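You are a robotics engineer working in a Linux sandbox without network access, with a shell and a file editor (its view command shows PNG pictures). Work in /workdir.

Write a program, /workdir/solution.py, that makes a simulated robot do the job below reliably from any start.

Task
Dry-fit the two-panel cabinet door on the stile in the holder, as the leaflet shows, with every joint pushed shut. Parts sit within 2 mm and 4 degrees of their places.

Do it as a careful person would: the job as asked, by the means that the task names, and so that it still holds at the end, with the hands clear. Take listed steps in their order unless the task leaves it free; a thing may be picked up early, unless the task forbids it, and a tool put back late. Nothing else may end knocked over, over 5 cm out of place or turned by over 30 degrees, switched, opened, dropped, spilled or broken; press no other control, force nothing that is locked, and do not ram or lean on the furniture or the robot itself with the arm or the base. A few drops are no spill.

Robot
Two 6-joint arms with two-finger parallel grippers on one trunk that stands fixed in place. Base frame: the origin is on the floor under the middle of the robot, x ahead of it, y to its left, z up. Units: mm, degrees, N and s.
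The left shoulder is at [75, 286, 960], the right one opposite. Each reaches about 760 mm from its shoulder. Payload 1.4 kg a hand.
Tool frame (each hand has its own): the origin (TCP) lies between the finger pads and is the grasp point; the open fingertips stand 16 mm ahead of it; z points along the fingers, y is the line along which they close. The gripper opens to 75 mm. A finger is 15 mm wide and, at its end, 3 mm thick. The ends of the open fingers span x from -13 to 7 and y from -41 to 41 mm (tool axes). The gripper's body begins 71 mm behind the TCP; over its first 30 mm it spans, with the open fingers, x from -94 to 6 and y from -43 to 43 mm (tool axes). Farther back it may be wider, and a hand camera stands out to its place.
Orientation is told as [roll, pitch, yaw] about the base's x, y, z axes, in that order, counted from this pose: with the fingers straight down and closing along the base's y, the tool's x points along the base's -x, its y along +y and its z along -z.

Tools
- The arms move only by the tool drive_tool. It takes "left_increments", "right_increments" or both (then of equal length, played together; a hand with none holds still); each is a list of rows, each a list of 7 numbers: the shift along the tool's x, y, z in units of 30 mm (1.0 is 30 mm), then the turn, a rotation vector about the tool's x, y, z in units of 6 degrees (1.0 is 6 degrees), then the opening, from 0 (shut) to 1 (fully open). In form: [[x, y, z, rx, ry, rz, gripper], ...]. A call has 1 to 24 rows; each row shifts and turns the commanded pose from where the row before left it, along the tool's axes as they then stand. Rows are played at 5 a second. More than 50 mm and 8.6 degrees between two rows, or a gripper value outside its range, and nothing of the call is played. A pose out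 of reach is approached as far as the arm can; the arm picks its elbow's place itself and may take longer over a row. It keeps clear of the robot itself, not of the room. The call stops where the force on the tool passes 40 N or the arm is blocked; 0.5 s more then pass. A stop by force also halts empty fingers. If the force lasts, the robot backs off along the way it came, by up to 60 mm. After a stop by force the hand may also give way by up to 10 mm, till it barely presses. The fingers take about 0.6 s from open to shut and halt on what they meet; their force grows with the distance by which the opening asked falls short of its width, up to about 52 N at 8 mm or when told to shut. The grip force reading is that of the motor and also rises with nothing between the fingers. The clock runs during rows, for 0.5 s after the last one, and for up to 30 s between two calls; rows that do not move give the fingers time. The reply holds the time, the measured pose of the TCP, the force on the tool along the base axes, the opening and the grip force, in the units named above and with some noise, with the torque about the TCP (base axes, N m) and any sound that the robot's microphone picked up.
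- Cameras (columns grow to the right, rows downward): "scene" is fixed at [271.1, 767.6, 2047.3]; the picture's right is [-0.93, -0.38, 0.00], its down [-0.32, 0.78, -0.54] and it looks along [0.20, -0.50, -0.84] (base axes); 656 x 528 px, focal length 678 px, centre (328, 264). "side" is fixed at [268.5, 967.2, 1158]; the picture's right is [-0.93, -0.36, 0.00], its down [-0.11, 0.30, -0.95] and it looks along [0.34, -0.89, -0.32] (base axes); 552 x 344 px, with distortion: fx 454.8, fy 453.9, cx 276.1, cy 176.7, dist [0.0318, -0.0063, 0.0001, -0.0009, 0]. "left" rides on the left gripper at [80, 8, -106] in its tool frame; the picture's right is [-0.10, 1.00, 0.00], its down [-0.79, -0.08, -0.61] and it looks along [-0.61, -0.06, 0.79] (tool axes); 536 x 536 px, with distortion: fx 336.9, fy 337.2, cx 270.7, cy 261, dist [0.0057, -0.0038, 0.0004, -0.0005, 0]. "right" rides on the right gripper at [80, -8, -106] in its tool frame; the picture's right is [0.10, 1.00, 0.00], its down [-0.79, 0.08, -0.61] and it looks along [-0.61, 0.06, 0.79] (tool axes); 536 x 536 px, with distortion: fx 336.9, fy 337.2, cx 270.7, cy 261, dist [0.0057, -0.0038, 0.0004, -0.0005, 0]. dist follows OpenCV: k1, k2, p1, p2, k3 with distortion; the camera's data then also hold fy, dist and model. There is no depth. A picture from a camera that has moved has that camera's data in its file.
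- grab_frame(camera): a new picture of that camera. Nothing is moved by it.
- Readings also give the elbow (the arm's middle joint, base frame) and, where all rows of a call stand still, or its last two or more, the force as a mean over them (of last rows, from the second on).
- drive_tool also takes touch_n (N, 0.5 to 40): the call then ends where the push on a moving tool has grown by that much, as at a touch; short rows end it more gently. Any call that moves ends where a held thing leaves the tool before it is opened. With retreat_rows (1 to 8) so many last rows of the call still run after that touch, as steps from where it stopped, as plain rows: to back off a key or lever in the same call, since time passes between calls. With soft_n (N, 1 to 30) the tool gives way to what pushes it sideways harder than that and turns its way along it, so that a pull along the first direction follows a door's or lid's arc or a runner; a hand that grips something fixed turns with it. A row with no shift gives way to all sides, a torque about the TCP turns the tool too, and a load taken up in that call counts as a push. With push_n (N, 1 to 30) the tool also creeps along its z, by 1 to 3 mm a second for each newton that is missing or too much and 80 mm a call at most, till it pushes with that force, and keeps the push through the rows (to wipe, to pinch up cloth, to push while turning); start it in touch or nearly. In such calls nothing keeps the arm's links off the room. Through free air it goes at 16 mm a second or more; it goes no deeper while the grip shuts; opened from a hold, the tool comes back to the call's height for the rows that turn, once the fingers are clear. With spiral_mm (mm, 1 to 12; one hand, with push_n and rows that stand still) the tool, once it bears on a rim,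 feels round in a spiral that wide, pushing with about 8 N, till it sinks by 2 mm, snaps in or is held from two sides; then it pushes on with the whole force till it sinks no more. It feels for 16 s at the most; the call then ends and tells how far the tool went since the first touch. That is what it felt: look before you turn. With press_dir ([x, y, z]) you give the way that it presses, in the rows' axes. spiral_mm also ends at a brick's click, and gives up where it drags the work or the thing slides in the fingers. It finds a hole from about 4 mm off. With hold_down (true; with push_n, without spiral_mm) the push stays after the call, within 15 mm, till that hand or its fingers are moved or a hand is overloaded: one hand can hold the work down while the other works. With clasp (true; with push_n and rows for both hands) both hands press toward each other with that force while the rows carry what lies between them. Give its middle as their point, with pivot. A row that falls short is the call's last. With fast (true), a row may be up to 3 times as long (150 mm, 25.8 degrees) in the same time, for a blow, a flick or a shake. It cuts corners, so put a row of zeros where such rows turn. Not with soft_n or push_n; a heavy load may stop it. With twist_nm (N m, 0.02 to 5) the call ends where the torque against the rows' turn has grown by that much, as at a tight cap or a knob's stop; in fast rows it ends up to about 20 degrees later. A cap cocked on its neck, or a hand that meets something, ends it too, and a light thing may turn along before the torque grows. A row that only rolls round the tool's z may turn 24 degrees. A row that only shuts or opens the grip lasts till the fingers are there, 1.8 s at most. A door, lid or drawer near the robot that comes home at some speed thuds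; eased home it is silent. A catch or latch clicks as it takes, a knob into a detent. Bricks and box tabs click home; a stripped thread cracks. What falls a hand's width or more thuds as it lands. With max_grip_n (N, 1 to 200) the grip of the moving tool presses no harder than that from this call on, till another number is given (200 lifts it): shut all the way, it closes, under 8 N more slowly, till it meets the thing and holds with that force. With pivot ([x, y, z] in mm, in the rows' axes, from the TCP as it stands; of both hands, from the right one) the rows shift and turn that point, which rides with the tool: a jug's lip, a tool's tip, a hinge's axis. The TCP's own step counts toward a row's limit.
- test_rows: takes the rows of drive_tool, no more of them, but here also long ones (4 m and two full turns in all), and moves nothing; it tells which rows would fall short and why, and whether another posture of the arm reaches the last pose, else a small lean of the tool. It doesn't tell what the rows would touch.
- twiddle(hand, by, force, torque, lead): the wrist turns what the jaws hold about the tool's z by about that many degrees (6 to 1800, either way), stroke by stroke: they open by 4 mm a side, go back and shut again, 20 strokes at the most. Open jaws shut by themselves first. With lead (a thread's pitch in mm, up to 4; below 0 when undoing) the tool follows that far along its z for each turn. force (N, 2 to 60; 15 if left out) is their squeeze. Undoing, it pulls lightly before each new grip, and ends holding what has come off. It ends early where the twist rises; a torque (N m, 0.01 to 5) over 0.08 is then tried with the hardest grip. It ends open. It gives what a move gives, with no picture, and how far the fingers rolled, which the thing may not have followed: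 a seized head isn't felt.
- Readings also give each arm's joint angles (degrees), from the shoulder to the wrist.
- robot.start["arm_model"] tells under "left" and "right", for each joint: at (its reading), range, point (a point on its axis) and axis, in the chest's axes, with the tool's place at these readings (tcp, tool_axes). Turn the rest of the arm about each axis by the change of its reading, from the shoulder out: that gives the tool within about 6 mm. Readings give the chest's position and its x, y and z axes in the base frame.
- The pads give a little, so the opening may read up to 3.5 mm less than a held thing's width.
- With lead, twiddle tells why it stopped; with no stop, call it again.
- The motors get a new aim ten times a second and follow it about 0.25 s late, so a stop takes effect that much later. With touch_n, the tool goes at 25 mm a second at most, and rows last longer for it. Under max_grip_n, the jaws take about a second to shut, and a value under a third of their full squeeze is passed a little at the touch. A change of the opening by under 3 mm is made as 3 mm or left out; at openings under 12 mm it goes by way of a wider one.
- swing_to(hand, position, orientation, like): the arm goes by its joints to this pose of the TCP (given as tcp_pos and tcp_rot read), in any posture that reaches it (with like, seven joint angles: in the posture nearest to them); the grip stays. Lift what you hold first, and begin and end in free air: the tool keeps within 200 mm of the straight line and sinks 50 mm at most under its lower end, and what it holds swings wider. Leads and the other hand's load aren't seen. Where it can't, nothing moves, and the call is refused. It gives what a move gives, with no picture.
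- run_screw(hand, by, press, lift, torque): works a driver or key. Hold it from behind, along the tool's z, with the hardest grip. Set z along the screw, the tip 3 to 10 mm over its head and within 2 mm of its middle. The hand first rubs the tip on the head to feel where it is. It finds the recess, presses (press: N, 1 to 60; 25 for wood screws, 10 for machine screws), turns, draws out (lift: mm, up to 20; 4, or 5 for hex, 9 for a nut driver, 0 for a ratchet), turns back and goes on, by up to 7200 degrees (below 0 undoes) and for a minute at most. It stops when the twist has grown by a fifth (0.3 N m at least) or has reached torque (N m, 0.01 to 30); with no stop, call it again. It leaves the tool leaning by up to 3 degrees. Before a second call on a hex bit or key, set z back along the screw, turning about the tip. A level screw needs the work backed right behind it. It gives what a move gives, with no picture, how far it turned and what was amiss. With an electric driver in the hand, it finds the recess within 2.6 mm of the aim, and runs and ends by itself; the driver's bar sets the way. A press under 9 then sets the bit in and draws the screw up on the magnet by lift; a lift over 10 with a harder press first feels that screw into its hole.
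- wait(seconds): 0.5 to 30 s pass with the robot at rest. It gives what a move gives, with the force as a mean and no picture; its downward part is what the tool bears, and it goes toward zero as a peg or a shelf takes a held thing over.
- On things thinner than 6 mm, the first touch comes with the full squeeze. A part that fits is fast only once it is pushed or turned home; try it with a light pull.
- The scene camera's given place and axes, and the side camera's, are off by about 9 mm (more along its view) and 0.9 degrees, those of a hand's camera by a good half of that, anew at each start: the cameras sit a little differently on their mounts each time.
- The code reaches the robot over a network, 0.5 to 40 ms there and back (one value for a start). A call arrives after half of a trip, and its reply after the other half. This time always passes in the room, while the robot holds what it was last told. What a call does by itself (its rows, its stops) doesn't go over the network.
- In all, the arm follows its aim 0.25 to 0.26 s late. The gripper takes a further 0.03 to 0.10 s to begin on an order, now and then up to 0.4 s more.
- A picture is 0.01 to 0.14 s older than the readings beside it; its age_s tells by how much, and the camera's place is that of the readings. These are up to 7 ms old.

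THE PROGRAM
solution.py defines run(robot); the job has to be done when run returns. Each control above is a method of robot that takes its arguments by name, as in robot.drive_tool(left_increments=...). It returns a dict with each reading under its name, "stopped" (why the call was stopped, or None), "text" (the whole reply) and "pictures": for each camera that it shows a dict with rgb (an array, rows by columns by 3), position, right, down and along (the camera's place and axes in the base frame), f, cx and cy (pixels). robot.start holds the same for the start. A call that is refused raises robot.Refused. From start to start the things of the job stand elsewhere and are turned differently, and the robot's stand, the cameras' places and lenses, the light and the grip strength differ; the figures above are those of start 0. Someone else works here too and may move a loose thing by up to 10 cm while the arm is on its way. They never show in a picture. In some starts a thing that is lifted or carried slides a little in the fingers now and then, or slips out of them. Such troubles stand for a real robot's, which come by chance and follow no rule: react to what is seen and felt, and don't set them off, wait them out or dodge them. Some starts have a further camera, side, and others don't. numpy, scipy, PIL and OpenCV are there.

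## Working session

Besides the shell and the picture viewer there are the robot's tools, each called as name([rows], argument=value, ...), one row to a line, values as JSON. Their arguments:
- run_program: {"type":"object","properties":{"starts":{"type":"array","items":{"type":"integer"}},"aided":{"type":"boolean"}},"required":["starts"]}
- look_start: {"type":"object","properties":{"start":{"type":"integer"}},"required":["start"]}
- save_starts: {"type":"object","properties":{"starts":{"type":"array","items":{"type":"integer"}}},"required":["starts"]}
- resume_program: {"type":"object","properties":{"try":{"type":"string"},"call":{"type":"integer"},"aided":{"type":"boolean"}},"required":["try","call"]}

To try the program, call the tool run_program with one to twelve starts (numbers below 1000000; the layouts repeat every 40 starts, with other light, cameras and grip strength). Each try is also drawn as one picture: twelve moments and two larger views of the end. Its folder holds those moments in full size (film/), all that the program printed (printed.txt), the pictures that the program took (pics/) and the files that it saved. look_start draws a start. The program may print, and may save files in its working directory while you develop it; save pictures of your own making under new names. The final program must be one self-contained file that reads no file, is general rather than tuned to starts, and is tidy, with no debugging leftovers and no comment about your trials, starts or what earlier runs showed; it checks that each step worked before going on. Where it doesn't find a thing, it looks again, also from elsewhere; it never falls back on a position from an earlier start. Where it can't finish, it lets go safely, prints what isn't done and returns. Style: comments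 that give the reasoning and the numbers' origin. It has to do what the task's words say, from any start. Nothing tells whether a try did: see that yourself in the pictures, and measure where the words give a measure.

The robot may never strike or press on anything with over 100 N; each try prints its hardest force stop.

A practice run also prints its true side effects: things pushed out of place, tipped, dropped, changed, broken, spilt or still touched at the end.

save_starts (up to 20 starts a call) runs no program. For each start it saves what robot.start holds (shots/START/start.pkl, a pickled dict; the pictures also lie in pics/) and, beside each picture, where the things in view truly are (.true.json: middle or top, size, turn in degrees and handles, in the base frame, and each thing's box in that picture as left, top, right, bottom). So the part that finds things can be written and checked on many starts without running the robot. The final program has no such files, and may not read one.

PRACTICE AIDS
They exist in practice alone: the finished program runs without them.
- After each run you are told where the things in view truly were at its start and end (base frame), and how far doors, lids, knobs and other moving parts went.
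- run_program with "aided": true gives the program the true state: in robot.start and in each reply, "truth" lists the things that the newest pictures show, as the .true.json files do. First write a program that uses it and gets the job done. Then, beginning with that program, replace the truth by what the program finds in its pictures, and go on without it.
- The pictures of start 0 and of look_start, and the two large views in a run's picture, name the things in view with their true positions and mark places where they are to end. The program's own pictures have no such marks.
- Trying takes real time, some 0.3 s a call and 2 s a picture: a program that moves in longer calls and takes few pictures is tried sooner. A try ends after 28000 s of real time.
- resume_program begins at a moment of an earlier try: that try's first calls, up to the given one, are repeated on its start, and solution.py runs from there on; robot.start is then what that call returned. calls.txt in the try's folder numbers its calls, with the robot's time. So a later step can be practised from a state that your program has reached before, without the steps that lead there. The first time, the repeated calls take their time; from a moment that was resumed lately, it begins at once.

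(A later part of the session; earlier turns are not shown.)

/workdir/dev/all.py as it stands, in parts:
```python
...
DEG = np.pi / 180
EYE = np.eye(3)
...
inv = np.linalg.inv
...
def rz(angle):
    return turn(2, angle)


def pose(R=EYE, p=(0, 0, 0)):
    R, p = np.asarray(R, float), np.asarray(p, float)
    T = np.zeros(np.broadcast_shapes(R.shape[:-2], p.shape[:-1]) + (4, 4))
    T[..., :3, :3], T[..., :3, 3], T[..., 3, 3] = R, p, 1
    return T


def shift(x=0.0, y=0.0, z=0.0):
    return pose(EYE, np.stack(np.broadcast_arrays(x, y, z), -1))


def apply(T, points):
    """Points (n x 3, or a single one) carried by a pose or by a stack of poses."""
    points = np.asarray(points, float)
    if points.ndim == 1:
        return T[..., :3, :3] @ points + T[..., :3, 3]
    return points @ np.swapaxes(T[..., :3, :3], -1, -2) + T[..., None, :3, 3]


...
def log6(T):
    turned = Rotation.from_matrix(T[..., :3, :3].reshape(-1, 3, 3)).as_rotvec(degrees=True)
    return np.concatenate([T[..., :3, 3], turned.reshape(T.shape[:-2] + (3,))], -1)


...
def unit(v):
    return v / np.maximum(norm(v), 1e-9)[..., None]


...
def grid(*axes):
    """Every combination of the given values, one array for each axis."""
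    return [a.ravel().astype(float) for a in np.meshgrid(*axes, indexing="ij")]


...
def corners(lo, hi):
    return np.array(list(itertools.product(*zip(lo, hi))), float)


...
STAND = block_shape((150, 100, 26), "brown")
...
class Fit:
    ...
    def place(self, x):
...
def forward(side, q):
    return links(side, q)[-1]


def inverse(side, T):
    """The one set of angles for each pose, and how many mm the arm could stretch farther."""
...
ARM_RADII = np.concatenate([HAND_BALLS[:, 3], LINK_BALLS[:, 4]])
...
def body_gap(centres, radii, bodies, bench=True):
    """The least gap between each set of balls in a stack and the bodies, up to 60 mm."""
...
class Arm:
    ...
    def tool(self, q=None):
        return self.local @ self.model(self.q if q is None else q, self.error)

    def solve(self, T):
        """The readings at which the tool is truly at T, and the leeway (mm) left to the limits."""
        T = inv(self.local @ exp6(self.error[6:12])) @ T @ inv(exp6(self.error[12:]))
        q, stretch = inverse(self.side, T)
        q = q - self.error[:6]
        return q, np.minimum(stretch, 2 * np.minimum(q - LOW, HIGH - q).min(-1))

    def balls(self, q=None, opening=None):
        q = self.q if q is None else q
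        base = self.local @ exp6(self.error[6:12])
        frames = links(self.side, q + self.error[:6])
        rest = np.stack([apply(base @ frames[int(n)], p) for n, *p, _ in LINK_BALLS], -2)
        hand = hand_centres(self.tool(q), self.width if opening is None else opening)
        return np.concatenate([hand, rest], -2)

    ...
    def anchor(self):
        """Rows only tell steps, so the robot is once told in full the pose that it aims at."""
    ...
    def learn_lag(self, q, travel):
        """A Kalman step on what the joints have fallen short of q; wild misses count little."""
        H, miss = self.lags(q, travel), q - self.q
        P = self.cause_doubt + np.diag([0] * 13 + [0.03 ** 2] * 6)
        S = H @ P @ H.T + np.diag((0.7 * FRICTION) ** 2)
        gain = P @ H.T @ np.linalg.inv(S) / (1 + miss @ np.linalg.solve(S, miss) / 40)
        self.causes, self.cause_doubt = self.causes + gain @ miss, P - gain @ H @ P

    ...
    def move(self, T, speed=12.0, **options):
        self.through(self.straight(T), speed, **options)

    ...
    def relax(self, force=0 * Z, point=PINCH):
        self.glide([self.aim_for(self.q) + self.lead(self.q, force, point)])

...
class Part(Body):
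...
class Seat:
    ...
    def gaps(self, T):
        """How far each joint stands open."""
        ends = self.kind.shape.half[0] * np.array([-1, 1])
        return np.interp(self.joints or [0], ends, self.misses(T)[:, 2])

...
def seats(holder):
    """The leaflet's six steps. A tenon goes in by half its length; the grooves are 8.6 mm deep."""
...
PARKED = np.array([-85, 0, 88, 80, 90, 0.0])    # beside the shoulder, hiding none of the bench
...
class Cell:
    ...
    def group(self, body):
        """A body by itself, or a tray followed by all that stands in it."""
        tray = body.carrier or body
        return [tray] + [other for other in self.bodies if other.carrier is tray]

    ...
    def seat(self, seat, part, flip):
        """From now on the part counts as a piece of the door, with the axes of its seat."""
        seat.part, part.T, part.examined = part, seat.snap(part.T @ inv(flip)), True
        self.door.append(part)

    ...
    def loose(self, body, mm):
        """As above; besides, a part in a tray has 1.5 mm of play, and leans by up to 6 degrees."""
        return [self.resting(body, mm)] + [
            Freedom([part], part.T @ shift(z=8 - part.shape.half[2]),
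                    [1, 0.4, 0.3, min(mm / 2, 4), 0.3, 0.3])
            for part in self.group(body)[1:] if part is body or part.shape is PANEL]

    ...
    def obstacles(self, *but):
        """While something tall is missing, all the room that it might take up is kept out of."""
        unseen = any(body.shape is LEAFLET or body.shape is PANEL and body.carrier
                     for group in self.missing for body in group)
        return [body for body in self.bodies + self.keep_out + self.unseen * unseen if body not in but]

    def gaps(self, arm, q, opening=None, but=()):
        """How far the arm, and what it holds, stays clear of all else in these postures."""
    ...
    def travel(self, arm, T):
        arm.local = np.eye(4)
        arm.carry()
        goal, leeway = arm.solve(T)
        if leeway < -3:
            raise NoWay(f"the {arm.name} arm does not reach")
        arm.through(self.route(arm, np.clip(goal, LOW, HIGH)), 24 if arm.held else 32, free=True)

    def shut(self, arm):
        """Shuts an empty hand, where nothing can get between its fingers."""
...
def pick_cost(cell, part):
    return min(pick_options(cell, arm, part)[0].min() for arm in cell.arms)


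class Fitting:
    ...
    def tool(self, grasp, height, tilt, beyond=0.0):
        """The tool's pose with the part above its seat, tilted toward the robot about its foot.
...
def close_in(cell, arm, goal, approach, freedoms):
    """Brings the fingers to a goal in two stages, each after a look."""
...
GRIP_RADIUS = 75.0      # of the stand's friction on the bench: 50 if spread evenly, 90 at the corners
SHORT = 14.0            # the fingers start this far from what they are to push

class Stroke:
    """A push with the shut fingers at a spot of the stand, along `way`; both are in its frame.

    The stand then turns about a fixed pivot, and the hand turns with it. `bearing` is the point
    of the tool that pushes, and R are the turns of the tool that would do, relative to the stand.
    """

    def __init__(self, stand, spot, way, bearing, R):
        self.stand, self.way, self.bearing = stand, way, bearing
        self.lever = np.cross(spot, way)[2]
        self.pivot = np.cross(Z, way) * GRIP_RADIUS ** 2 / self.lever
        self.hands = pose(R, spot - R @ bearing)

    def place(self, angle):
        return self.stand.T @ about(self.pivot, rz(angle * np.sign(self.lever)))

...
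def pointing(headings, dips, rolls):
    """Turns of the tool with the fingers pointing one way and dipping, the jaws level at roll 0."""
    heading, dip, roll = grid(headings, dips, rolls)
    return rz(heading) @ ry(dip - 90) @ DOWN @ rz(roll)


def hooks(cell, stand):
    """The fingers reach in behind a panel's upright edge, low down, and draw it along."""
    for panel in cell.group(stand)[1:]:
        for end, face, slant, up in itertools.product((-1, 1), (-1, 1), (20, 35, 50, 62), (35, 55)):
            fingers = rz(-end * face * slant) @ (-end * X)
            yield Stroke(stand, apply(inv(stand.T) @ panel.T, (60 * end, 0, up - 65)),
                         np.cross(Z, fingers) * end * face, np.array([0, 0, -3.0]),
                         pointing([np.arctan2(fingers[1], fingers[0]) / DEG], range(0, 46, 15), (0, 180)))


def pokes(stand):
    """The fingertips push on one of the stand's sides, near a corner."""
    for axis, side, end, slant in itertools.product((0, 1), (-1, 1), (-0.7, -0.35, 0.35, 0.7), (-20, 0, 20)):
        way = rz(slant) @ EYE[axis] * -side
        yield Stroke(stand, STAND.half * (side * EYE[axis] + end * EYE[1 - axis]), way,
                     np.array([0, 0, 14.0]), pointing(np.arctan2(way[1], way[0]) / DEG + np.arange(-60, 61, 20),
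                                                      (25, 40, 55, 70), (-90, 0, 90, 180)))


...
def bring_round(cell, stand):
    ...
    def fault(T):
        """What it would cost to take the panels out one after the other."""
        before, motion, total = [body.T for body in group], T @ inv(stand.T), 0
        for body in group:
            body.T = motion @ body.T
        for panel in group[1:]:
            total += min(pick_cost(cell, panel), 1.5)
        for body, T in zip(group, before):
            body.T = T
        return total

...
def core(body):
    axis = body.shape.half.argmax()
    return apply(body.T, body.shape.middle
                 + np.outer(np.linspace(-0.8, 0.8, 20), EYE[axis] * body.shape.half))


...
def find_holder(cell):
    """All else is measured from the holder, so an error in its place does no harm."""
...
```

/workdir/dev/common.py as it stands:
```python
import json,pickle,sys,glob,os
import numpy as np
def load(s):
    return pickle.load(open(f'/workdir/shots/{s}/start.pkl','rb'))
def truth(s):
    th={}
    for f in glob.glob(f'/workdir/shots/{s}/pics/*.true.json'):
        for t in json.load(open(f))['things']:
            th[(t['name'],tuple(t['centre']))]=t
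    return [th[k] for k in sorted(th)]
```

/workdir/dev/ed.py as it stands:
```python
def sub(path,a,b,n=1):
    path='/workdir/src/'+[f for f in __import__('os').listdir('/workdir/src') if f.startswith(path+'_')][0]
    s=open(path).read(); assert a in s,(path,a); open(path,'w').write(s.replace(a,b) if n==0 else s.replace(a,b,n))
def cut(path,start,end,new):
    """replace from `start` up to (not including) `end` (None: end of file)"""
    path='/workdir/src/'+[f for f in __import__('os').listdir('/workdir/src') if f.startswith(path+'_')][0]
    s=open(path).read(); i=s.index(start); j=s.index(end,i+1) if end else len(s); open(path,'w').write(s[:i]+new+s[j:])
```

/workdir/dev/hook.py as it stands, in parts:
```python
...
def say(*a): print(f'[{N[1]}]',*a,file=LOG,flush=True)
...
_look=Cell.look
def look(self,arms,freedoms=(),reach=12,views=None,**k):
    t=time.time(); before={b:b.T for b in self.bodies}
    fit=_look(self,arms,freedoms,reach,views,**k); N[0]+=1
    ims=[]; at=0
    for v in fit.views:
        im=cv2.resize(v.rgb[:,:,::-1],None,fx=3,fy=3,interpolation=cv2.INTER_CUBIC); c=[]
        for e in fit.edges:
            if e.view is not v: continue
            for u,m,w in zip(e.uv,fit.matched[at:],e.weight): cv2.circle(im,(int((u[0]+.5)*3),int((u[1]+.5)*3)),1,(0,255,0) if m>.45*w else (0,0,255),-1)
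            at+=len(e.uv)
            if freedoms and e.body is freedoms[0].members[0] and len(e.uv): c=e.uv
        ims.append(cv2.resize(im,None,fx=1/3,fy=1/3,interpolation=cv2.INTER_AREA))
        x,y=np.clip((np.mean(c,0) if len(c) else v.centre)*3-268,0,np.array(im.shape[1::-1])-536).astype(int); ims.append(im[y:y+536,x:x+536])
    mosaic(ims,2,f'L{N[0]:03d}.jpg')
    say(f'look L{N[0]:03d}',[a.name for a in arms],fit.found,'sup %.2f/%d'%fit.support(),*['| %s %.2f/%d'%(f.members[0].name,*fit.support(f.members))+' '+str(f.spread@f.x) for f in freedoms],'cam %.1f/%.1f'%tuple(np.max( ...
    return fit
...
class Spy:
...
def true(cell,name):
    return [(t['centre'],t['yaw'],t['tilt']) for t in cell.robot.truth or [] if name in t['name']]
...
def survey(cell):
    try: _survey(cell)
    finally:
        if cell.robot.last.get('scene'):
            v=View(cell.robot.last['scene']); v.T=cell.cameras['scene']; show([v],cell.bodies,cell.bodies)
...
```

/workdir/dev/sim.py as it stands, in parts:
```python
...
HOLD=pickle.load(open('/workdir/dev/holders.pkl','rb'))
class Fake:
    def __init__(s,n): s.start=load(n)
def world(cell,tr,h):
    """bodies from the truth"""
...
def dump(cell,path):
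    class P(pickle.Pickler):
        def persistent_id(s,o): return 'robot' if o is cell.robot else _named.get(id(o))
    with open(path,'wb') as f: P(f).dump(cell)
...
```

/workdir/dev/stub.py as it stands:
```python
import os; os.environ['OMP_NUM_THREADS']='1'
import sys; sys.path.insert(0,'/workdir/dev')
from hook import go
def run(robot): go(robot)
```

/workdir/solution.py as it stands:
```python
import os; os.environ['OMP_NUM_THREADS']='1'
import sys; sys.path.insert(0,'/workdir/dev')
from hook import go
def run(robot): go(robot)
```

```bash
cd /workdir; PYTHONPATH=dev python3 - <<'E'
from ed import *
cut('i','def hooks','def pokes','''def hooks(cell, stand):
    """The fingers reach in behind a panel's upright edge and draw it along, too low to tip it."""
    for panel, end, face, slant in itertools.product(cell.group(stand)[1:], (-1, 1), (-1, 1),
                                                     (25, 40, 52, 64)):
        fingers = rz(-end * face * slant) @ (-end * X)
        way = np.cross(Z, fingers) * end * face
        R = pointing([np.arctan2(fingers[1], fingers[0]) / DEG], range(0, 61, 15), (-90, 0, 90, 180))
        # The fingers taper steeply on the side away from the camera, and would slip off there.
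        yield Stroke(stand, apply(inv(stand.T) @ panel.T, [(60 * end, 0, -5), (60 * end, 0, -25)]),
                     way, np.array([0, 0, -3.0]), R[R[:, :, 0] @ way > -0.5])


''')
sub('i','''    def __init__(self, stand, spot, way, bearing, R):
        self.stand, self.way, self.bearing = stand, way, bearing
        self.lever = np.cross(spot, way)[2]
''','''    def __init__(self, stand, spots, way, bearing, R):
        self.stand, self.way, self.bearing = stand, way, bearing
        self.lever = np.cross(spots[0], way)[2]
''')
sub('i','self.hands = pose(R, spot - R @ bearing)','self.hands = np.vstack([pose(R, spot - R @ bearing) for spot in spots])')
sub('i','Stroke(stand, STAND.half * (side * EYE[axis] + end * EYE[1 - axis]), way,','Stroke(stand, [STAND.half * (side * EYE[axis] + end * EYE[1 - axis]) + 4 * Z], way,')
sub('i','at a spot of the stand, along `way`; both are in its frame.','along `way`, at one of some spots above each other.\n\n    All is given in the frame of the stand.')
sub('i','''    All is given in the frame of the stand.

    The stand then''','''    All is given in the stand's frame. The stand''')
E
cd dev; cat > t17.py <<'E'
from sim import *
import core as C
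n=int(sys.argv[1])
cell=Cell(Fake(n)); h=HOLD[n][1]; h=np.round((h[:2]-[-3,-10])/50)*50+[-3,-10]; W=world(cell,truth(n),h)
for a in cell.arms: a.q=PARKED
cell.seats=seats(cell.holder)
cell.bodies=[b for b in cell.bodies if b not in W['rail'] and b is not max(W['stile'],key=lambda p:p.T[0,3])]
for s in cell.seats[:7]:
    p=Part('x',s.kind,s.T); cell.bodies.append(p); cell.seat(s,p,np.eye(4))
st=W['stand']; print(h,log6(st.T),log6(W['block'].T)); group=cell.group(st); others=cell.obstacles(*group); arm=cell.right
for s in hooks(cell,st):
    T=st.T@s.hands; l=np.max([a.solve(T)[1] for a in cell.arms],0)
    if l.max()>0 and abs(s.lever)>35:
        q=cell.right.solve(T@shift(0,0,0))[0]
        places=[s.place(a) for a in np.linspace(0,40,5)]
        rim = np.column_stack(grid(np.linspace(-65, 65, 6), np.linspace(-40, 40, 4), [0]))
        room = body_gap(apply(np.array(places), rim), np.full(len(rim), 12), others, bench=False)
        start = st.T @ shift(*-SHORT * s.way) @ s.hands
        poses = np.array([start @ shift(z=-40), start, *(T @ s.hands for T in places[1:]),places[-1] @ s.hands @ shift(z=-40)])
        q,lee=arm.solve(poses); b=arm.balls(q,0); g1=body_gap(b,ARM_RADII,others); g2=body_gap(b[:2],ARM_RADII,group)
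        i=np.minimum.reduce([lee.min(0),g1.min(0),g2.min(0)]).argmax()
        print(apply(T[i],s.bearing),st.T[:3,:3]@s.way,'%.0f'%s.lever,'room',room.round(),'lee',lee[:,i].round(),'oth',g1[:,i].round(),'own',g2[:,i].round())
E
python3 t17.py 1 | cut -c1-200 | sed 's/  */ /g'; python3 t17.py 0 | sed 's/  */ /g'
```

```text
[597. -10.] [ 615. -354. 753. 0. 0. -90.] [ 451. -270. 749. -0. -0. -95.]
[ 587. -294. 813.] [-0.9 -0.4 0. ] 66 room [43. 21. 2. 0. 9.] lee [ 14. 16. 67. 100. 126. 143. 137.] oth [23. 18. 55. 45. 40. 50. 60.] own [ -3. -10.]
[ 587. -294. 813.] [-0.8 -0.6 0. ] 64 room [43. 23. 7. 10. 23.] lee [ 39. 37. 82. 108. 126. 135. 138.] oth [20. 35. 55. 51. 48. 55. 60.] own [ -2. -10.]
[ 587. -294. 813.] [-0.6 -0.8 0. ] 59 room [43. 25. 12. 20. 37.] lee [ 58. 52. 90. 110. 121. 121. 131.] oth [22. 33. 55. 55. 55. 55. 60.] own [ -2. -10.]
[ 587. -294. 813.] [-0.4 -0.9 0. ] 51 room [43. 28. 18. 33. 54.] lee [61. 65. 36. 20. 15. 22. 14.] oth [12. -3. -1. 2. 5. 16. 34.] own [20. 7.]
[ 587. -414. 793.] [-0.9 0.4 0. ] -66 room [ 43. 37. 21. 1. -11.] lee [-11. -5. 63. 97. 110. 116. 107.] oth [60. 36. 37. 37. 34. 20. 35.] own [ 10. -12.]
[ 587. -414. 813.] [-0.8 0.6 0. ] -64 room [ 43. 37. 23. 7. -16.] lee [ 11. 12. 70. 85. 104. 81. 71.] oth [60. 60. 60. 60. 49. 29. 39.] own [19. 6.]
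[ 587. -414. 793.] [-0.6 0.8 0. ] -59 room [43. 38. 24. 5. -7.] lee [ 46. 38. 107. 115. 91. 67. 68.] oth [60. 38. 38. 38. 35. 16. 27.] own [15. 6.]
[ 587. -414. 813.] [-0.4 0.9 0. ] -51 room [ 43. 40. 23. 3. -13.] lee [ 86. 74. 113. 90. 66. 41. 40.] oth [60. 58. 58. 58. 43. 37. 49.] own [15. 7.]
[ 643. -294. 813.] [-0.9 -0.4 0. ] 43 room [ 43. 14. -10. 3. 14.] lee [-18. -18. 52. 103. 125. 123. 112.] oth [-11. -17. 22. 27. 23. 22. 51.] own [13. -5.]
[647. -60.] [ 788. -310.5 753. 0. 0. -86. ] [ 472. -398. 749. 0. 0. -87.]
[ 755.8 -253.1 813. ] [-0.6 -0.8 0. ] 59 room [40. 24. 33. 51. 60.] lee [28. 3. 52. 79. 94. 94. 83.] oth [-31. -25. -34. -12. -5. -5. -13.] own [ 5. -5.]
[ 755.8 -253.1 813. ] [-0.4 -0.9 0. ] 51 room [40. 28. 41. 60. 60.] lee [23. -4. 32. 47. 49. 37. 66.] oth [-26. -31. -17. 18. 30. 30. 19.] own [18. 1.]
[ 764.2 -372.9 813. ] [-0.5 0.9 0. ] -52 room [40. 40. 33. 21. 3.] lee [23. -3. 46. 74. 88. 88. 86.] oth [ 5. -5. -5. -5. -5. -20. -16.] own [ 5. -5.]
```

```bash
cd /workdir; PYTHONPATH=dev python3 - <<'E'
from ed import *
sub('i','[(60 * end, 0, -5), (60 * end, 0, -25)]','[(60 * end, 0, z) for z in (-25, -5, 20)]')
sub('i','SHORT = 14.0','SHORT = 22.0')
sub('i','start @ shift(z=-40), start,','start @ shift(z=-35), start,')
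sub('i','''            total += min(pick_cost(cell, panel), 1.5)
''','''            reach = max(arm.solve(panel.T @ PANEL_KIND.grasps.T)[1].max() for arm in cell.arms)
            total += min(pick_cost(cell, panel), 1.5) + max(30 - reach, 0) / 50
''')
E
cd dev; (python3 t16.py $(seq 0 19) > /tmp/a &  python3 t16.py $(seq 20 39) > /tmp/b; wait); cat /tmp/a /tmp/b
```

```text
0 647 the stand cannot be slid round 0s
1 597 r+24(40/24) p0.0/2.7[22,45] p0.0/2.5[30,0] r-23(21/1) 21s
2 547 r-15(22/-15) p0.0/1.2[15,20] p0.0/2.6[15,80] 11s
3 497 p0.0/0.5[0,20] p0.3/1.6[8,45] 13s
4 547 p0.5/2.9H[15,0] r-15(35/-15) p0.0/0.8[8,20] r-5(17/-20) r+10(8/-10) 30s
5 597 the stand cannot be slid round 1s
6 647 r-35(57/-35) p0.0/5.1H[38,0] p0.0/1.5[8,45] r+31(29/-4) 11s
7 597 p0.0/3.2[22,80] p0.0/2.1[15,80] 11s
8 547 p0.4/2.1H[0,45] the stand cannot be slid round 8s
9 547 p0.0/1.7[8,80] p0.0/0.8[0,45] 13s
10 597 r-35(58/-35) p0.0/3.3[22,80] p0.0/0.8[0,20] r+23(25/-12) 14s
11 597 p0.0/3.5[22,80] p0.0/1.0[0,20] 9s
12 547 p0.0/1.4[8,20] p0.0/1.2[15,0] 11s
13 547 r-24(37/-24) p0.0/2.3[15,80] p0.0/1.1[0,45] the stand cannot be slid round 18s
14 647 the stand cannot be slid round 0s
15 597 r-35(66/-35) p0.0/2.7[22,80] p0.0/3.3[30,20] r+31(44/-4) the stand cannot be slid round 18s
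16 497 r-15(25/-15) p0.0/0.7[8,20] p0.0/0.4[0,0] r+16(14/1) 22s
17 647 r-45(84/-45) p0.0/5.1H[38,0] p0.0/1.4[8,45] r+23(59/-22) r+16(56/-6) the stand cannot be slid round 12s
18 497 r-24(37/-24) p0.0/0.4[0,20] p0.1/1.2[8,20] r+23(12/-1) 20s
19 597 r-15(99/-15) p0.0/3.6H[30,0] p0.0/2.1[15,80] r+23(74/8) the stand cannot be slid round 19s
20 547 p0.0/1.3[0,45] p0.3/3.5H[15,0] 12s
21 597 the stand cannot be slid round 0s
22 497 p0.0/0.4[0,20] p0.3/1.9[15,20] 11s
23 497 p0.1/0.8[0,20] r+15(96/15) p0.0/1.1[8,0] r+5(44/20) r-16(38/4) the stand cannot be slid round 27s
24 597 the stand cannot be slid round 0s
25 597 p0.3/4.0H[30,0] r+15(99/15) p0.0/2.4[22,20] r+5(46/20) r-16(39/4) the stand cannot be slid round 27s
26 547 p0.4/2.1[15,20] the stand cannot be slid round 8s
27 547 r-24(37/-24) p0.0/2.2[15,80] p0.0/1.0[0,20] r+23(12/-1) 18s
28 547 p0.3/1.3[0,45] r-15(35/-15) p0.0/1.1[15,0] r+16(5/1) 19s
29 547 r-15(25/-15) p0.5/2.2H[0,45] the stand cannot be slid round 8s
30 547 r-35(58/-35) p0.0/1.2[15,20] p0.0/2.8[15,80] r+16(41/-19) r+10(37/-9) the stand cannot be slid round 21s
31 547 p0.1/1.6[8,80] the stand cannot be slid round 7s
32 597 r+24(46/24) p0.0/1.9H[0,20] p0.1/2.8[30,0] r-23(31/1) 13s
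33 547 r+15(99/15) p0.0/1.2[8,20] p0.0/1.1[15,0] r+5(45/20) r-16(8/4) 31s
34 547 p0.0/1.7[8,80] p0.0/1.6[15,20] 13s
35 647 the stand cannot be slid round 1s
36 597 the stand cannot be slid round 0s
37 647 r+15(100/15) p0.0/5.1H[38,0] p0.0/3.6H[0,80] r+5(47/20) r-16(40/4) the stand cannot be slid round 20s
38 647 r-35(66/-35) p0.0/5.1H[38,0] p0.3/6.4H[22,80] r+16(48/-19) r+10(44/-9) the stand cannot be slid round 13s
39 547 r-35(66/-35) p0.0/1.4[8,20] p0.2/1.5[8,45] r+23(41/-12) the stand cannot be slid round 24s
```

```bash
cd /workdir; cat > dev/ex3.py <<'E'
from hook import *
def go(robot):
    import traceback
    robot=Spy(robot); cell=Cell(robot)
    try:
        for arm in cell.arms: arm.anchor()
        find_holder(cell); cell.missing+=kit(); core.survey(cell)
        dump(cell,'state.pkl')
        arm=cell.right; stand=[b for b in cell.bodies if b.name=='stand'][0]
        def tr():
            robot.grab_frame(camera='scene'); say('TRUE',true(cell,'stand'),true(cell,'panel')[:2],'tip',apply(arm.tool(),(0,0,15)),arm.force)
        for roll,dip,N,d,along in ((90,35,5,(-40,0,0),0),(0,50,5,(-30,0,0),0),(90,35,10,(0,-40,0),-62),(90,35,6,(-25,-45,0),-62)):
            near=-np.sign(stand.T[0,1]); spot=np.array([along*-np.sign(stand.T[1,0]),near*43,13.])
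            R=pointing([0],[dip],[roll])[0]; tip=corners((-4.5,-2.5,16),(3.5,2.5,16)); low=np.exp(-(R@tip.T)[2]/.5); bearing=low/low.sum()@tip
            goal=lambda: pose(R,apply(stand.T,spot)-R@bearing+6*Z)
            cell.shut(arm); say('gap',cell.gaps(arm,arm.solve(goal())[0]),arm.solve(goal())[1])
            try:
                cell.travel(arm,goal()@shift(z=-35)); close_in(cell,arm,goal,35,lambda mm: cell.loose(stand,mm))
                T=shift(z=-7)@goal(); arm.move(T,speed=3); arm.move(T,force=-N*Z,point=bearing); tr()
                d=np.array(d,float); arm.move(shift(*d)@T,speed=4,force=-N*Z+.5*N*unit(d),point=bearing); tr()
                arm.relax(); arm.move(shift(z=10)@arm.tool()); arm.move(arm.tool()@shift(z=-35))
            except Setback as e: say('SB',e)
            stand.examined=False; core.survey(cell)
    except Exception: say(traceback.format_exc()[-1500:]); print('EXC')
E
sed 's/from hook/from ex3/' dev/stub.py > solution.py; cat solution.py
```

```text
import os; os.environ['OMP_NUM_THREADS']='1'
import sys; sys.path.insert(0,'/workdir/dev')
from ex3 import go
def run(robot): go(robot)
```

run_program(starts=[0,5,21], aided=true)

```text
start 0: the program ran to its end; ended at 150 s after 63 calls; force stops 0; side effects: none; picture: runs/025_start0/film.png
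truly, at the start (base frame, mm): door stile middle [437.0, -79.0, 750.0], turned -94.0 degrees; narrow rail middle [562.0, 185.0, 750.0], turned -91.0 degrees; wide rail middle [493.0, 270.0, 750.0], turned -96.0 degrees; narrow rail middle [495.0, 394.0, 750.0], turned -75.0 degrees; beech tenon middle [421.0, -368.0, 765.0], turned -87.0 degrees; beech tenon middle [424.0, -433.0, 765.0], turned -87.0 degrees; beech tenon middle [471.0, -365.0, 765.0], turned -87.0 degrees; beech tenon middle [474.0, -431.0, 765.0], turned -87.0 degrees; beech tenon middle [521.0, -363.0, 765.0], turned -87.0 degrees; beech tenon middle [524.0, -429.0, 765.0], turned -87.0 degrees; door panel middle [760.0, -313.0, 818.0], turned -86.0 degrees; door panel middle [816.0, -308.0, 818.0], turned -86.0 degrees; door stile middle [666.0, -74.0, 774.0], turned 38.0 degrees; tenon block middle [472.0, -398.0, 749.0], turned -87.0 degrees
truly, at the end (base frame, mm): door stile middle [437.0, -79.0, 750.0], turned -94.0 degrees; narrow rail middle [562.0, 185.0, 750.0], turned -91.0 degrees; wide rail middle [493.0, 270.0, 750.0], turned -96.0 degrees; narrow rail middle [495.0, 394.0, 750.0], turned -75.0 degrees; beech tenon middle [421.0, -368.0, 765.0], turned -87.0 degrees; beech tenon middle [424.0, -433.0, 765.0], turned -87.0 degrees; beech tenon middle [471.0, -365.0, 765.0], turned -87.0 degrees; beech tenon middle [474.0, -431.0, 765.0], turned -87.0 degrees; beech tenon middle [521.0, -363.0, 765.0], turned -87.0 degrees; beech tenon middle [524.0, -429.0, 765.0], turned -87.0 degrees; door panel middle [760.0, -313.0, 818.0], turned -86.0 degrees; door panel middle [816.0, -308.0, 818.0], turned -86.0 degrees; door stile middle [666.0, -74.0, 774.0], turned 38.0 degrees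; panel stand middle [791.0, -310.0, 753.0], turned -86.0 degrees; tenon block middle [472.0, -398.0, 749.0], turned -87.0 degrees; leaflet middle [837.0, 332.0, 873.0], turned -103.0 degrees
EXC

start 5: the program ran to its end; ended at 151 s after 64 calls; force stops 0; side effects: none; picture: runs/025_start5/film.png
truly, at the start (base frame, mm): door stile middle [433.0, -93.0, 750.0], turned -90.0 degrees; narrow rail middle [440.0, 172.0, 750.0], turned -96.0 degrees; wide rail middle [434.0, 273.0, 750.0], turned -97.0 degrees; narrow rail middle [559.0, 406.0, 750.0], turned -97.0 degrees; beech tenon middle [425.0, -340.0, 765.0], turned -126.0 degrees; beech tenon middle [387.0, -394.0, 765.0], turned -126.0 degrees; beech tenon middle [466.0, -369.0, 765.0], turned -126.0 degrees; beech tenon middle [428.0, -423.0, 765.0], turned -126.0 degrees; beech tenon middle [507.0, -398.0, 765.0], turned -126.0 degrees; beech tenon middle [468.0, -452.0, 765.0], turned -126.0 degrees; door panel middle [646.0, -363.0, 818.0], turned -79.0 degrees; door panel middle [701.0, -352.0, 818.0], turned -79.0 degrees; door stile middle [587.0, -35.0, 774.0], turned 126.0 degrees; tenon block middle [447.0, -396.0, 749.0], turned -126.0 degrees; panel stand middle [677.0, -357.0, 753.0], turned -79.0 degrees
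truly, at the end (base frame, mm): door stile middle [433.0, -93.0, 750.0], turned -90.0 degrees; narrow rail middle [440.0, 172.0, 750.0], turned -96.0 degrees; wide rail middle [434.0, 273.0, 750.0], turned -97.0 degrees; narrow rail middle [559.0, 406.0, 750.0], turned -97.0 degrees; beech tenon middle [425.0, -340.0, 765.0], turned -126.0 degrees; beech tenon middle [387.0, -394.0, 765.0], turned -126.0 degrees; beech tenon middle [466.0, -369.0, 765.0], turned -126.0 degrees; beech tenon middle [428.0, -423.0, 765.0], turned -126.0 degrees; beech tenon middle [507.0, -398.0, 765.0], turned -126.0 degrees; beech tenon middle [468.0, -452.0, 765.0], turned -126.0 degrees; door panel middle [646.0, -363.0, 818.0], turned -79.0 degrees; door panel middle [701.0, -352.0, 818.0], turned -79.0 degrees; door stile middle [587.0, -35.0, 774.0], turned 126.0 degrees; panel stand middle [677.0, -357.0, 753.0], turned -79.0 degrees; tenon block middle [447.0, -396.0, 749.0], turned -126.0 degrees; leaflet middle [859.0, 283.0, 873.0], turned -97.0 degrees
EXC

start 21: the program ran to its end; ended at 145 s after 63 calls; force stops 0; side effects: none; picture: runs/025_start21/film.png
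truly, at the start (base frame, mm): door stile middle [441.0, -5.0, 750.0], turned -84.0 degrees; narrow rail middle [543.0, 281.0, 750.0], turned -89.0 degrees; wide rail middle [547.0, 372.0, 750.0], turned -93.0 degrees; narrow rail middle [433.0, 489.0, 750.0], turned -105.0 degrees; beech tenon middle [446.0, -246.0, 765.0], turned -89.0 degrees; beech tenon middle [447.0, -312.0, 765.0], turned -89.0 degrees; beech tenon middle [496.0, -245.0, 765.0], turned -89.0 degrees; beech tenon middle [497.0, -311.0, 765.0], turned -89.0 degrees; beech tenon middle [546.0, -244.0, 765.0], turned -89.0 degrees; beech tenon middle [547.0, -310.0, 765.0], turned -89.0 degrees; door panel middle [613.0, -290.0, 818.0], turned -92.0 degrees; door panel middle [669.0, -292.0, 818.0], turned -92.0 degrees; door stile middle [355.0, 11.0, 762.0], turned -94.0 degrees; tenon block middle [496.0, -278.0, 749.0], turned -89.0 degrees
truly, at the end (base frame, mm): door stile middle [441.0, -5.0, 750.0], turned -84.0 degrees; narrow rail middle [543.0, 281.0, 750.0], turned -89.0 degrees; wide rail middle [547.0, 372.0, 750.0], turned -93.0 degrees; narrow rail middle [433.0, 489.0, 750.0], turned -105.0 degrees; beech tenon middle [446.0, -246.0, 765.0], turned -89.0 degrees; beech tenon middle [447.0, -312.0, 765.0], turned -89.0 degrees; beech tenon middle [496.0, -245.0, 765.0], turned -89.0 degrees; beech tenon middle [497.0, -311.0, 765.0], turned -89.0 degrees; beech tenon middle [546.0, -244.0, 765.0], turned -89.0 degrees; beech tenon middle [547.0, -310.0, 765.0], turned -89.0 degrees; door panel middle [613.0, -290.0, 818.0], turned -92.0 degrees; door panel middle [669.0, -292.0, 818.0], turned -92.0 degrees; door stile middle [355.0, 11.0, 762.0], turned -94.0 degrees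; tenon block middle [496.0, -278.0, 749.0], turned -89.0 degrees; panel stand middle [644.0, -291.0, 753.0], turned -92.0 degrees; leaflet middle [752.0, 301.0, 873.0], turned -84.0 degrees
EXC
```

```bash
cd /workdir; ./trc 0 | tail -22; cat runs/025_start0/lag.txt | cut -c1-150
```

```text
[55] show L022
[57] look L023 ['left'] False sup 0.00/0 cam 0.0/0.0 0.0s
[57] examine leaflet left share 0.97 [831.3 317.6 749.3 -0.3 0.6 -103.4]
[57] show L024
[59] look L025 ['left'] False sup 0.64/7 cam 0.0/0.0 0.0s
[59] ev 83 margin 25.2 [22.5 10. 65.]
[59] examine rail left share 0.99 [489.6 386.7 751.1 75.2 -58.2 -58.6]
[59] show L026
[59] show L027
[60] gap 5.843316891002441 54.17932180750404
[63] Traceback (most recent call last):
 File "/workdir/dev/ex3.py", line 18, in go
 cell.travel(arm,goal()@shift(z=-35)); close_in(cell,arm,goal,35,lambda mm: cell.loose(stand,mm))
 ~~~~~~~~^^^^^^^^^^^^^^^^^^^^^^^^^^^^^^^^^^^^^^^^^^^^^^^^^^
 File "/workdir/dev/all.py", line 1643, in close_in
 cell.locate([arm], freedoms(mm), reach, 0.38) # things in the trays show faintly
 ~~~~~~~~~~~^^^^^^^^^^^^^^^^^^^^^^^^^^^^^^^^^^
 File "/workdir/dev/all.py", line 1204, in locate
 if self.look(arms, freedoms, reach, views, share).found:
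 ~~~~~~~~~^^^^^^^^^^^^^^^^^^^^^^^^^^^^^^^^^^^^^
TypeError: look() takes from 2 to 5 positional arguments but 6 were given

left 4 miss [-0.2, 0.17, -0.24, -0.23, -0.16, -0.29] lag [-0.35, -0.25, -0.12, -0.13, -0.31, -0.44] mm 2.1
right 5 miss [0.02, 0.14, 0.18, 0.09, 0.06, -0.18] lag [-0.13, -0.28, 0.1, -0.01, -0.09, -0.03] mm 1.6
left 8 miss [-0.13, 0.35, 0.26, 0.22, 0.08, 0.17] lag [-0.06, -0.06, 0.15, -0.33, -0.15, -0.11] mm 5.4
left 13 miss [0.21, -0.05, -0.44, 0.48, 0.2, -0.04] lag [0.2, 0.36, -0.55, 0.42, -0.17, -0.25] mm 2.6
left 15 miss [0.14, -0.13, -0.13, 0.07, 0.27, -0.1] lag [0.2, -0.44, -0.1, 0.03, 0.3, 0.08] mm 2.2
left 17 miss [0.15, 0.49, -0.13, -0.7, -0.03, 0.06] lag [-0.1, 0.17, -0.1, -0.7, -0.15, -0.21] mm 1.8
left 19 miss [-0.06, -0.21, 0.27, 0.11, -0.28, 0.33] lag [0.07, 0.09, -0.15, 0.17, 0.02, 0.03] mm 1.3
left 21 miss [0.13, 0.69, -1.07, 0.96, 0.12, -0.33] lag [-0.07, 0.95, -1.34, 0.87, -0.28, -0.12] mm 2.8
left 24 miss [0.19, 0.08, 0.08, 0.04, 0.14, 0.19] lag [0.0, -0.15, 0.03, 0.13, 0.22, 0.25] mm 1.0
right 25 miss [-0.2, 0.27, -0.01, -1.09, -0.14, 0.09] lag [-0.05, 0.0, 0.34, -0.63, -0.27, -0.21] mm 3.7
right 30 miss [0.08, -0.17, -0.67, 0.59, 0.0, 0.03] lag [0.11, 0.48, -0.6, 0.6, 0.16, 0.05] mm 4.8
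right 32 miss [0.04, 0.37, -1.18, 0.75, 0.15, -0.21] lag [-0.13, 0.89, -1.34, 0.85, -0.11, -0.41] mm 2.1
right 34 miss [-0.1, -0.2, 0.02, 0.18, -0.33, 0.09] lag [-0.04, -0.46, 0.21, -0.01, -0.02, -0.23] mm 1.1
right 36 miss [-0.02, -0.27, -0.33, 0.23, -0.01, 0.14] lag [-0.12, 0.2, -0.16, 0.27, -0.11, 0.01] mm 3.4
right 39 miss [0.03, 0.41, -1.08, 0.53, 0.0, 0.15] lag [-0.16, 0.96, -0.93, 0.66, -0.12, -0.1] mm 2.0
right 41 miss [0.07, -0.09, 0.25, -0.29, 0.05, 0.09] lag [-0.11, -0.36, 0.28, -0.03, -0.13, 0.15] mm 0.6
right 43 miss [0.13, 0.08, -0.45, -0.49, -0.06, 0.1] lag [-0.03, 0.64, -0.31, -0.3, -0.27, 0.22] mm 4.3
right 45 miss [0.13, 0.31, 0.09, 0.01, 0.07, 0.09] lag [0.16, 0.01, -0.34, 0.2, 0.18, -0.1] mm 2.4
right 47 miss [0.12, 0.08, -0.13, -0.2, 0.07, 0.07] lag [0.01, 0.67, -0.51, -0.24, -0.08, 0.19] mm 1.5
right 50 miss [0.09, -0.16, 0.05, 0.2, 0.08, -0.11] lag [0.02, -0.41, 0.06, 0.36, 0.17, -0.25] mm 1.3
left 52 miss [-0.15, 0.25, -0.18, 0.02, 0.21, -0.13] lag [-0.01, 0.55, -0.18, 0.06, 0.17, 0.02] mm 2.5
left 54 miss [-0.08, -0.04, -0.03, -0.05, -0.01, -0.22] lag [0.02, -0.21, -0.07, 0.21, 0.09, -0.4] mm 0.9
left 56 miss [-0.06, 0.63, -0.74, 0.28, 0.13, 0.06] lag [-0.21, 0.96, -1.17, 0.09, 0.3, -0.1] mm 2.9
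left 58 miss [0.01, -0.08, 0.05, -0.18, 0.16, 0.15] lag [-0.15, -0.25, -0.07, 0.17, -0.11, 0.22] mm 0.8
right 62 miss [-0.14, -0.07, -0.12, -0.02, -0.0, -0.15] lag [-0.03, 0.52, -0.56, -0.1, -0.11, -0.05] mm 2.4
```

```bash
cd /workdir; sed -i 's/def look(self,arms,freedoms=(),reach=12,views=None,\*\*k):/def look(self,arms,freedoms=(),reach=12,views=None,least=SOFT):/; s/fit=_look(self,arms,freedoms,reach,views,\*\*k)/fit=_look(self,arms,freedoms,reach,views,least)/' dev/hook.py; PYTHONPATH=dev python3 - <<'E'
from ed import *
sub('e','''        S = H @ P @ H.T + np.diag((0.7 * FRICTION) ** 2)
''','''        # The robot's own solution for the joints is a millimetre or so off, more than that when
        # it is put in degrees of a stretched arm.
        slack = inverse(self.side, pose(EYE, 1.5 * EYE) @ forward(self.side, q))[0] - q
        S = H @ P @ H.T + np.diag((0.7 * FRICTION) ** 2) + slack.T @ slack
''')
E
```

```text
(no output)
```

run_program(starts=[0,5,21], aided=true)

```text
start 0: the program ran to its end; ended at 277 s after 134 calls; force stops 0; side effects: none; picture: runs/026_start0/film.png
truly, at the start (base frame, mm): door stile middle [437.0, -79.0, 750.0], turned -94.0 degrees; narrow rail middle [562.0, 185.0, 750.0], turned -91.0 degrees; wide rail middle [493.0, 270.0, 750.0], turned -96.0 degrees; narrow rail middle [495.0, 394.0, 750.0], turned -75.0 degrees; beech tenon middle [421.0, -368.0, 765.0], turned -87.0 degrees; beech tenon middle [424.0, -433.0, 765.0], turned -87.0 degrees; beech tenon middle [471.0, -365.0, 765.0], turned -87.0 degrees; beech tenon middle [474.0, -431.0, 765.0], turned -87.0 degrees; beech tenon middle [521.0, -363.0, 765.0], turned -87.0 degrees; beech tenon middle [524.0, -429.0, 765.0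], turned -87.0 degrees; door panel middle [760.0, -313.0, 818.0], turned -86.0 degrees; door panel middle [816.0, -308.0, 818.0], turned -86.0 degrees; door stile middle [666.0, -74.0, 774.0], turned 38.0 degrees; tenon block middle [472.0, -398.0, 749.0], turned -87.0 degrees
truly, at the end (base frame, mm): door stile middle [437.0, -79.0, 750.0], turned -94.0 degrees; narrow rail middle [562.0, 185.0, 750.0], turned -91.0 degrees; wide rail middle [493.0, 270.0, 750.0], turned -96.0 degrees; narrow rail middle [495.0, 394.0, 750.0], turned -75.0 degrees; beech tenon middle [421.0, -368.0, 765.0], turned -87.0 degrees; beech tenon middle [424.0, -433.0, 765.0], turned -87.0 degrees; beech tenon middle [471.0, -365.0, 765.0], turned -87.0 degrees; beech tenon middle [474.0, -431.0, 765.0], turned -87.0 degrees; beech tenon middle [521.0, -363.0, 765.0], turned -87.0 degrees; beech tenon middle [524.0, -429.0, 765.0], turned -87.0 degrees; door panel middle [769.0, -312.0, 818.0], turned -86.0 degrees; door panel middle [812.0, -309.0, 818.0], turned -86.0 degrees; door stile middle [666.0, -74.0, 774.0], turned 38.0 degrees; panel stand middle [791.0, -310.0, 753.0], turned -86.0 degrees; tenon block middle [472.0, -398.0, 749.0], turned -87.0 degrees; lid middle [987.0, -550.0, 913.0], turned -78.0 degrees

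start 5: the program ran to its end; ended at 286 s after 142 calls; force stops 0; side effects: none; picture: runs/026_start5/film.png
truly, at the start (base frame, mm): door stile middle [433.0, -93.0, 750.0], turned -90.0 degrees; narrow rail middle [440.0, 172.0, 750.0], turned -96.0 degrees; wide rail middle [434.0, 273.0, 750.0], turned -97.0 degrees; narrow rail middle [559.0, 406.0, 750.0], turned -97.0 degrees; beech tenon middle [425.0, -340.0, 765.0], turned -126.0 degrees; beech tenon middle [387.0, -394.0, 765.0], turned -126.0 degrees; beech tenon middle [466.0, -369.0, 765.0], turned -126.0 degrees; beech tenon middle [428.0, -423.0, 765.0], turned -126.0 degrees; beech tenon middle [507.0, -398.0, 765.0], turned -126.0 degrees; beech tenon middle [468.0, -452.0, 765.0], turned -126.0 degrees; door panel middle [646.0, -363.0, 818.0], turned -79.0 degrees; door panel middle [701.0, -352.0, 818.0], turned -79.0 degrees; door stile middle [587.0, -35.0, 774.0], turned 126.0 degrees; tenon block middle [447.0, -396.0, 749.0], turned -126.0 degrees; panel stand middle [677.0, -357.0, 753.0], turned -79.0 degrees
truly, at the end (base frame, mm): door stile middle [433.0, -93.0, 750.0], turned -90.0 degrees; narrow rail middle [440.0, 172.0, 750.0], turned -96.0 degrees; wide rail middle [434.0, 273.0, 750.0], turned -97.0 degrees; narrow rail middle [559.0, 406.0, 750.0], turned -97.0 degrees; beech tenon middle [398.0, -343.0, 766.0], turned -128.0 degrees; beech tenon middle [358.0, -395.0, 766.0], turned -128.0 degrees; beech tenon middle [438.0, -373.0, 766.0], turned -128.0 degrees; beech tenon middle [397.0, -425.0, 766.0], turned -128.0 degrees; beech tenon middle [474.0, -407.0, 767.0], turned -124.0 degrees; beech tenon middle [436.0, -456.0, 766.0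], turned -128.0 degrees; door panel middle [655.0, -362.0, 818.0], turned -79.0 degrees; door panel middle [698.0, -354.0, 818.0], turned -79.0 degrees; door stile middle [587.0, -35.0, 774.0], turned 126.0 degrees; panel stand middle [677.0, -358.0, 753.0], turned -79.0 degrees; tenon block middle [418.0, -402.0, 749.0], turned -128.0 degrees; lid middle [937.0, -550.0, 913.0], turned -78.0 degrees

start 21: the program ran to its end; ended at 267 s after 134 calls; force stops 0; side effects: none; picture: runs/026_start21/film.png
truly, at the start (base frame, mm): door stile middle [441.0, -5.0, 750.0], turned -84.0 degrees; narrow rail middle [543.0, 281.0, 750.0], turned -89.0 degrees; wide rail middle [547.0, 372.0, 750.0], turned -93.0 degrees; narrow rail middle [433.0, 489.0, 750.0], turned -105.0 degrees; beech tenon middle [446.0, -246.0, 765.0], turned -89.0 degrees; beech tenon middle [447.0, -312.0, 765.0], turned -89.0 degrees; beech tenon middle [496.0, -245.0, 765.0], turned -89.0 degrees; beech tenon middle [497.0, -311.0, 765.0], turned -89.0 degrees; beech tenon middle [546.0, -244.0, 765.0], turned -89.0 degrees; beech tenon middle [547.0, -310.0, 765.0], turned -89.0 degrees; door panel middle [613.0, -290.0, 818.0], turned -92.0 degrees; door panel middle [669.0, -292.0, 818.0], turned -92.0 degrees; door stile middle [355.0, 11.0, 762.0], turned -94.0 degrees; tenon block middle [496.0, -278.0, 749.0], turned -89.0 degrees
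truly, at the end (base frame, mm): door stile middle [441.0, -5.0, 750.0], turned -84.0 degrees; narrow rail middle [543.0, 281.0, 750.0], turned -89.0 degrees; wide rail middle [547.0, 372.0, 750.0], turned -93.0 degrees; narrow rail middle [433.0, 489.0, 750.0], turned -105.0 degrees; beech tenon middle [419.0, -244.0, 765.0], turned -93.0 degrees; beech tenon middle [415.0, -311.0, 765.0], turned -93.0 degrees; beech tenon middle [469.0, -247.0, 765.0], turned -93.0 degrees; beech tenon middle [462.0, -313.0, 766.0], turned -93.0 degrees; beech tenon middle [516.0, -249.0, 766.0], turned -93.0 degrees; beech tenon middle [512.0, -315.0, 766.0], turned -93.0 degrees; door panel middle [622.0, -291.0, 818.0], turned -93.0 degrees; door panel middle [666.0, -293.0, 818.0], turned -93.0 degrees; door stile middle [355.0, 11.0, 762.0], turned -94.0 degrees; tenon block middle [467.0, -280.0, 749.0], turned -93.0 degrees; panel stand middle [644.0, -292.0, 753.0], turned -93.0 degrees; lid middle [937.0, -450.0, 913.0], turned -78.0 degrees
```

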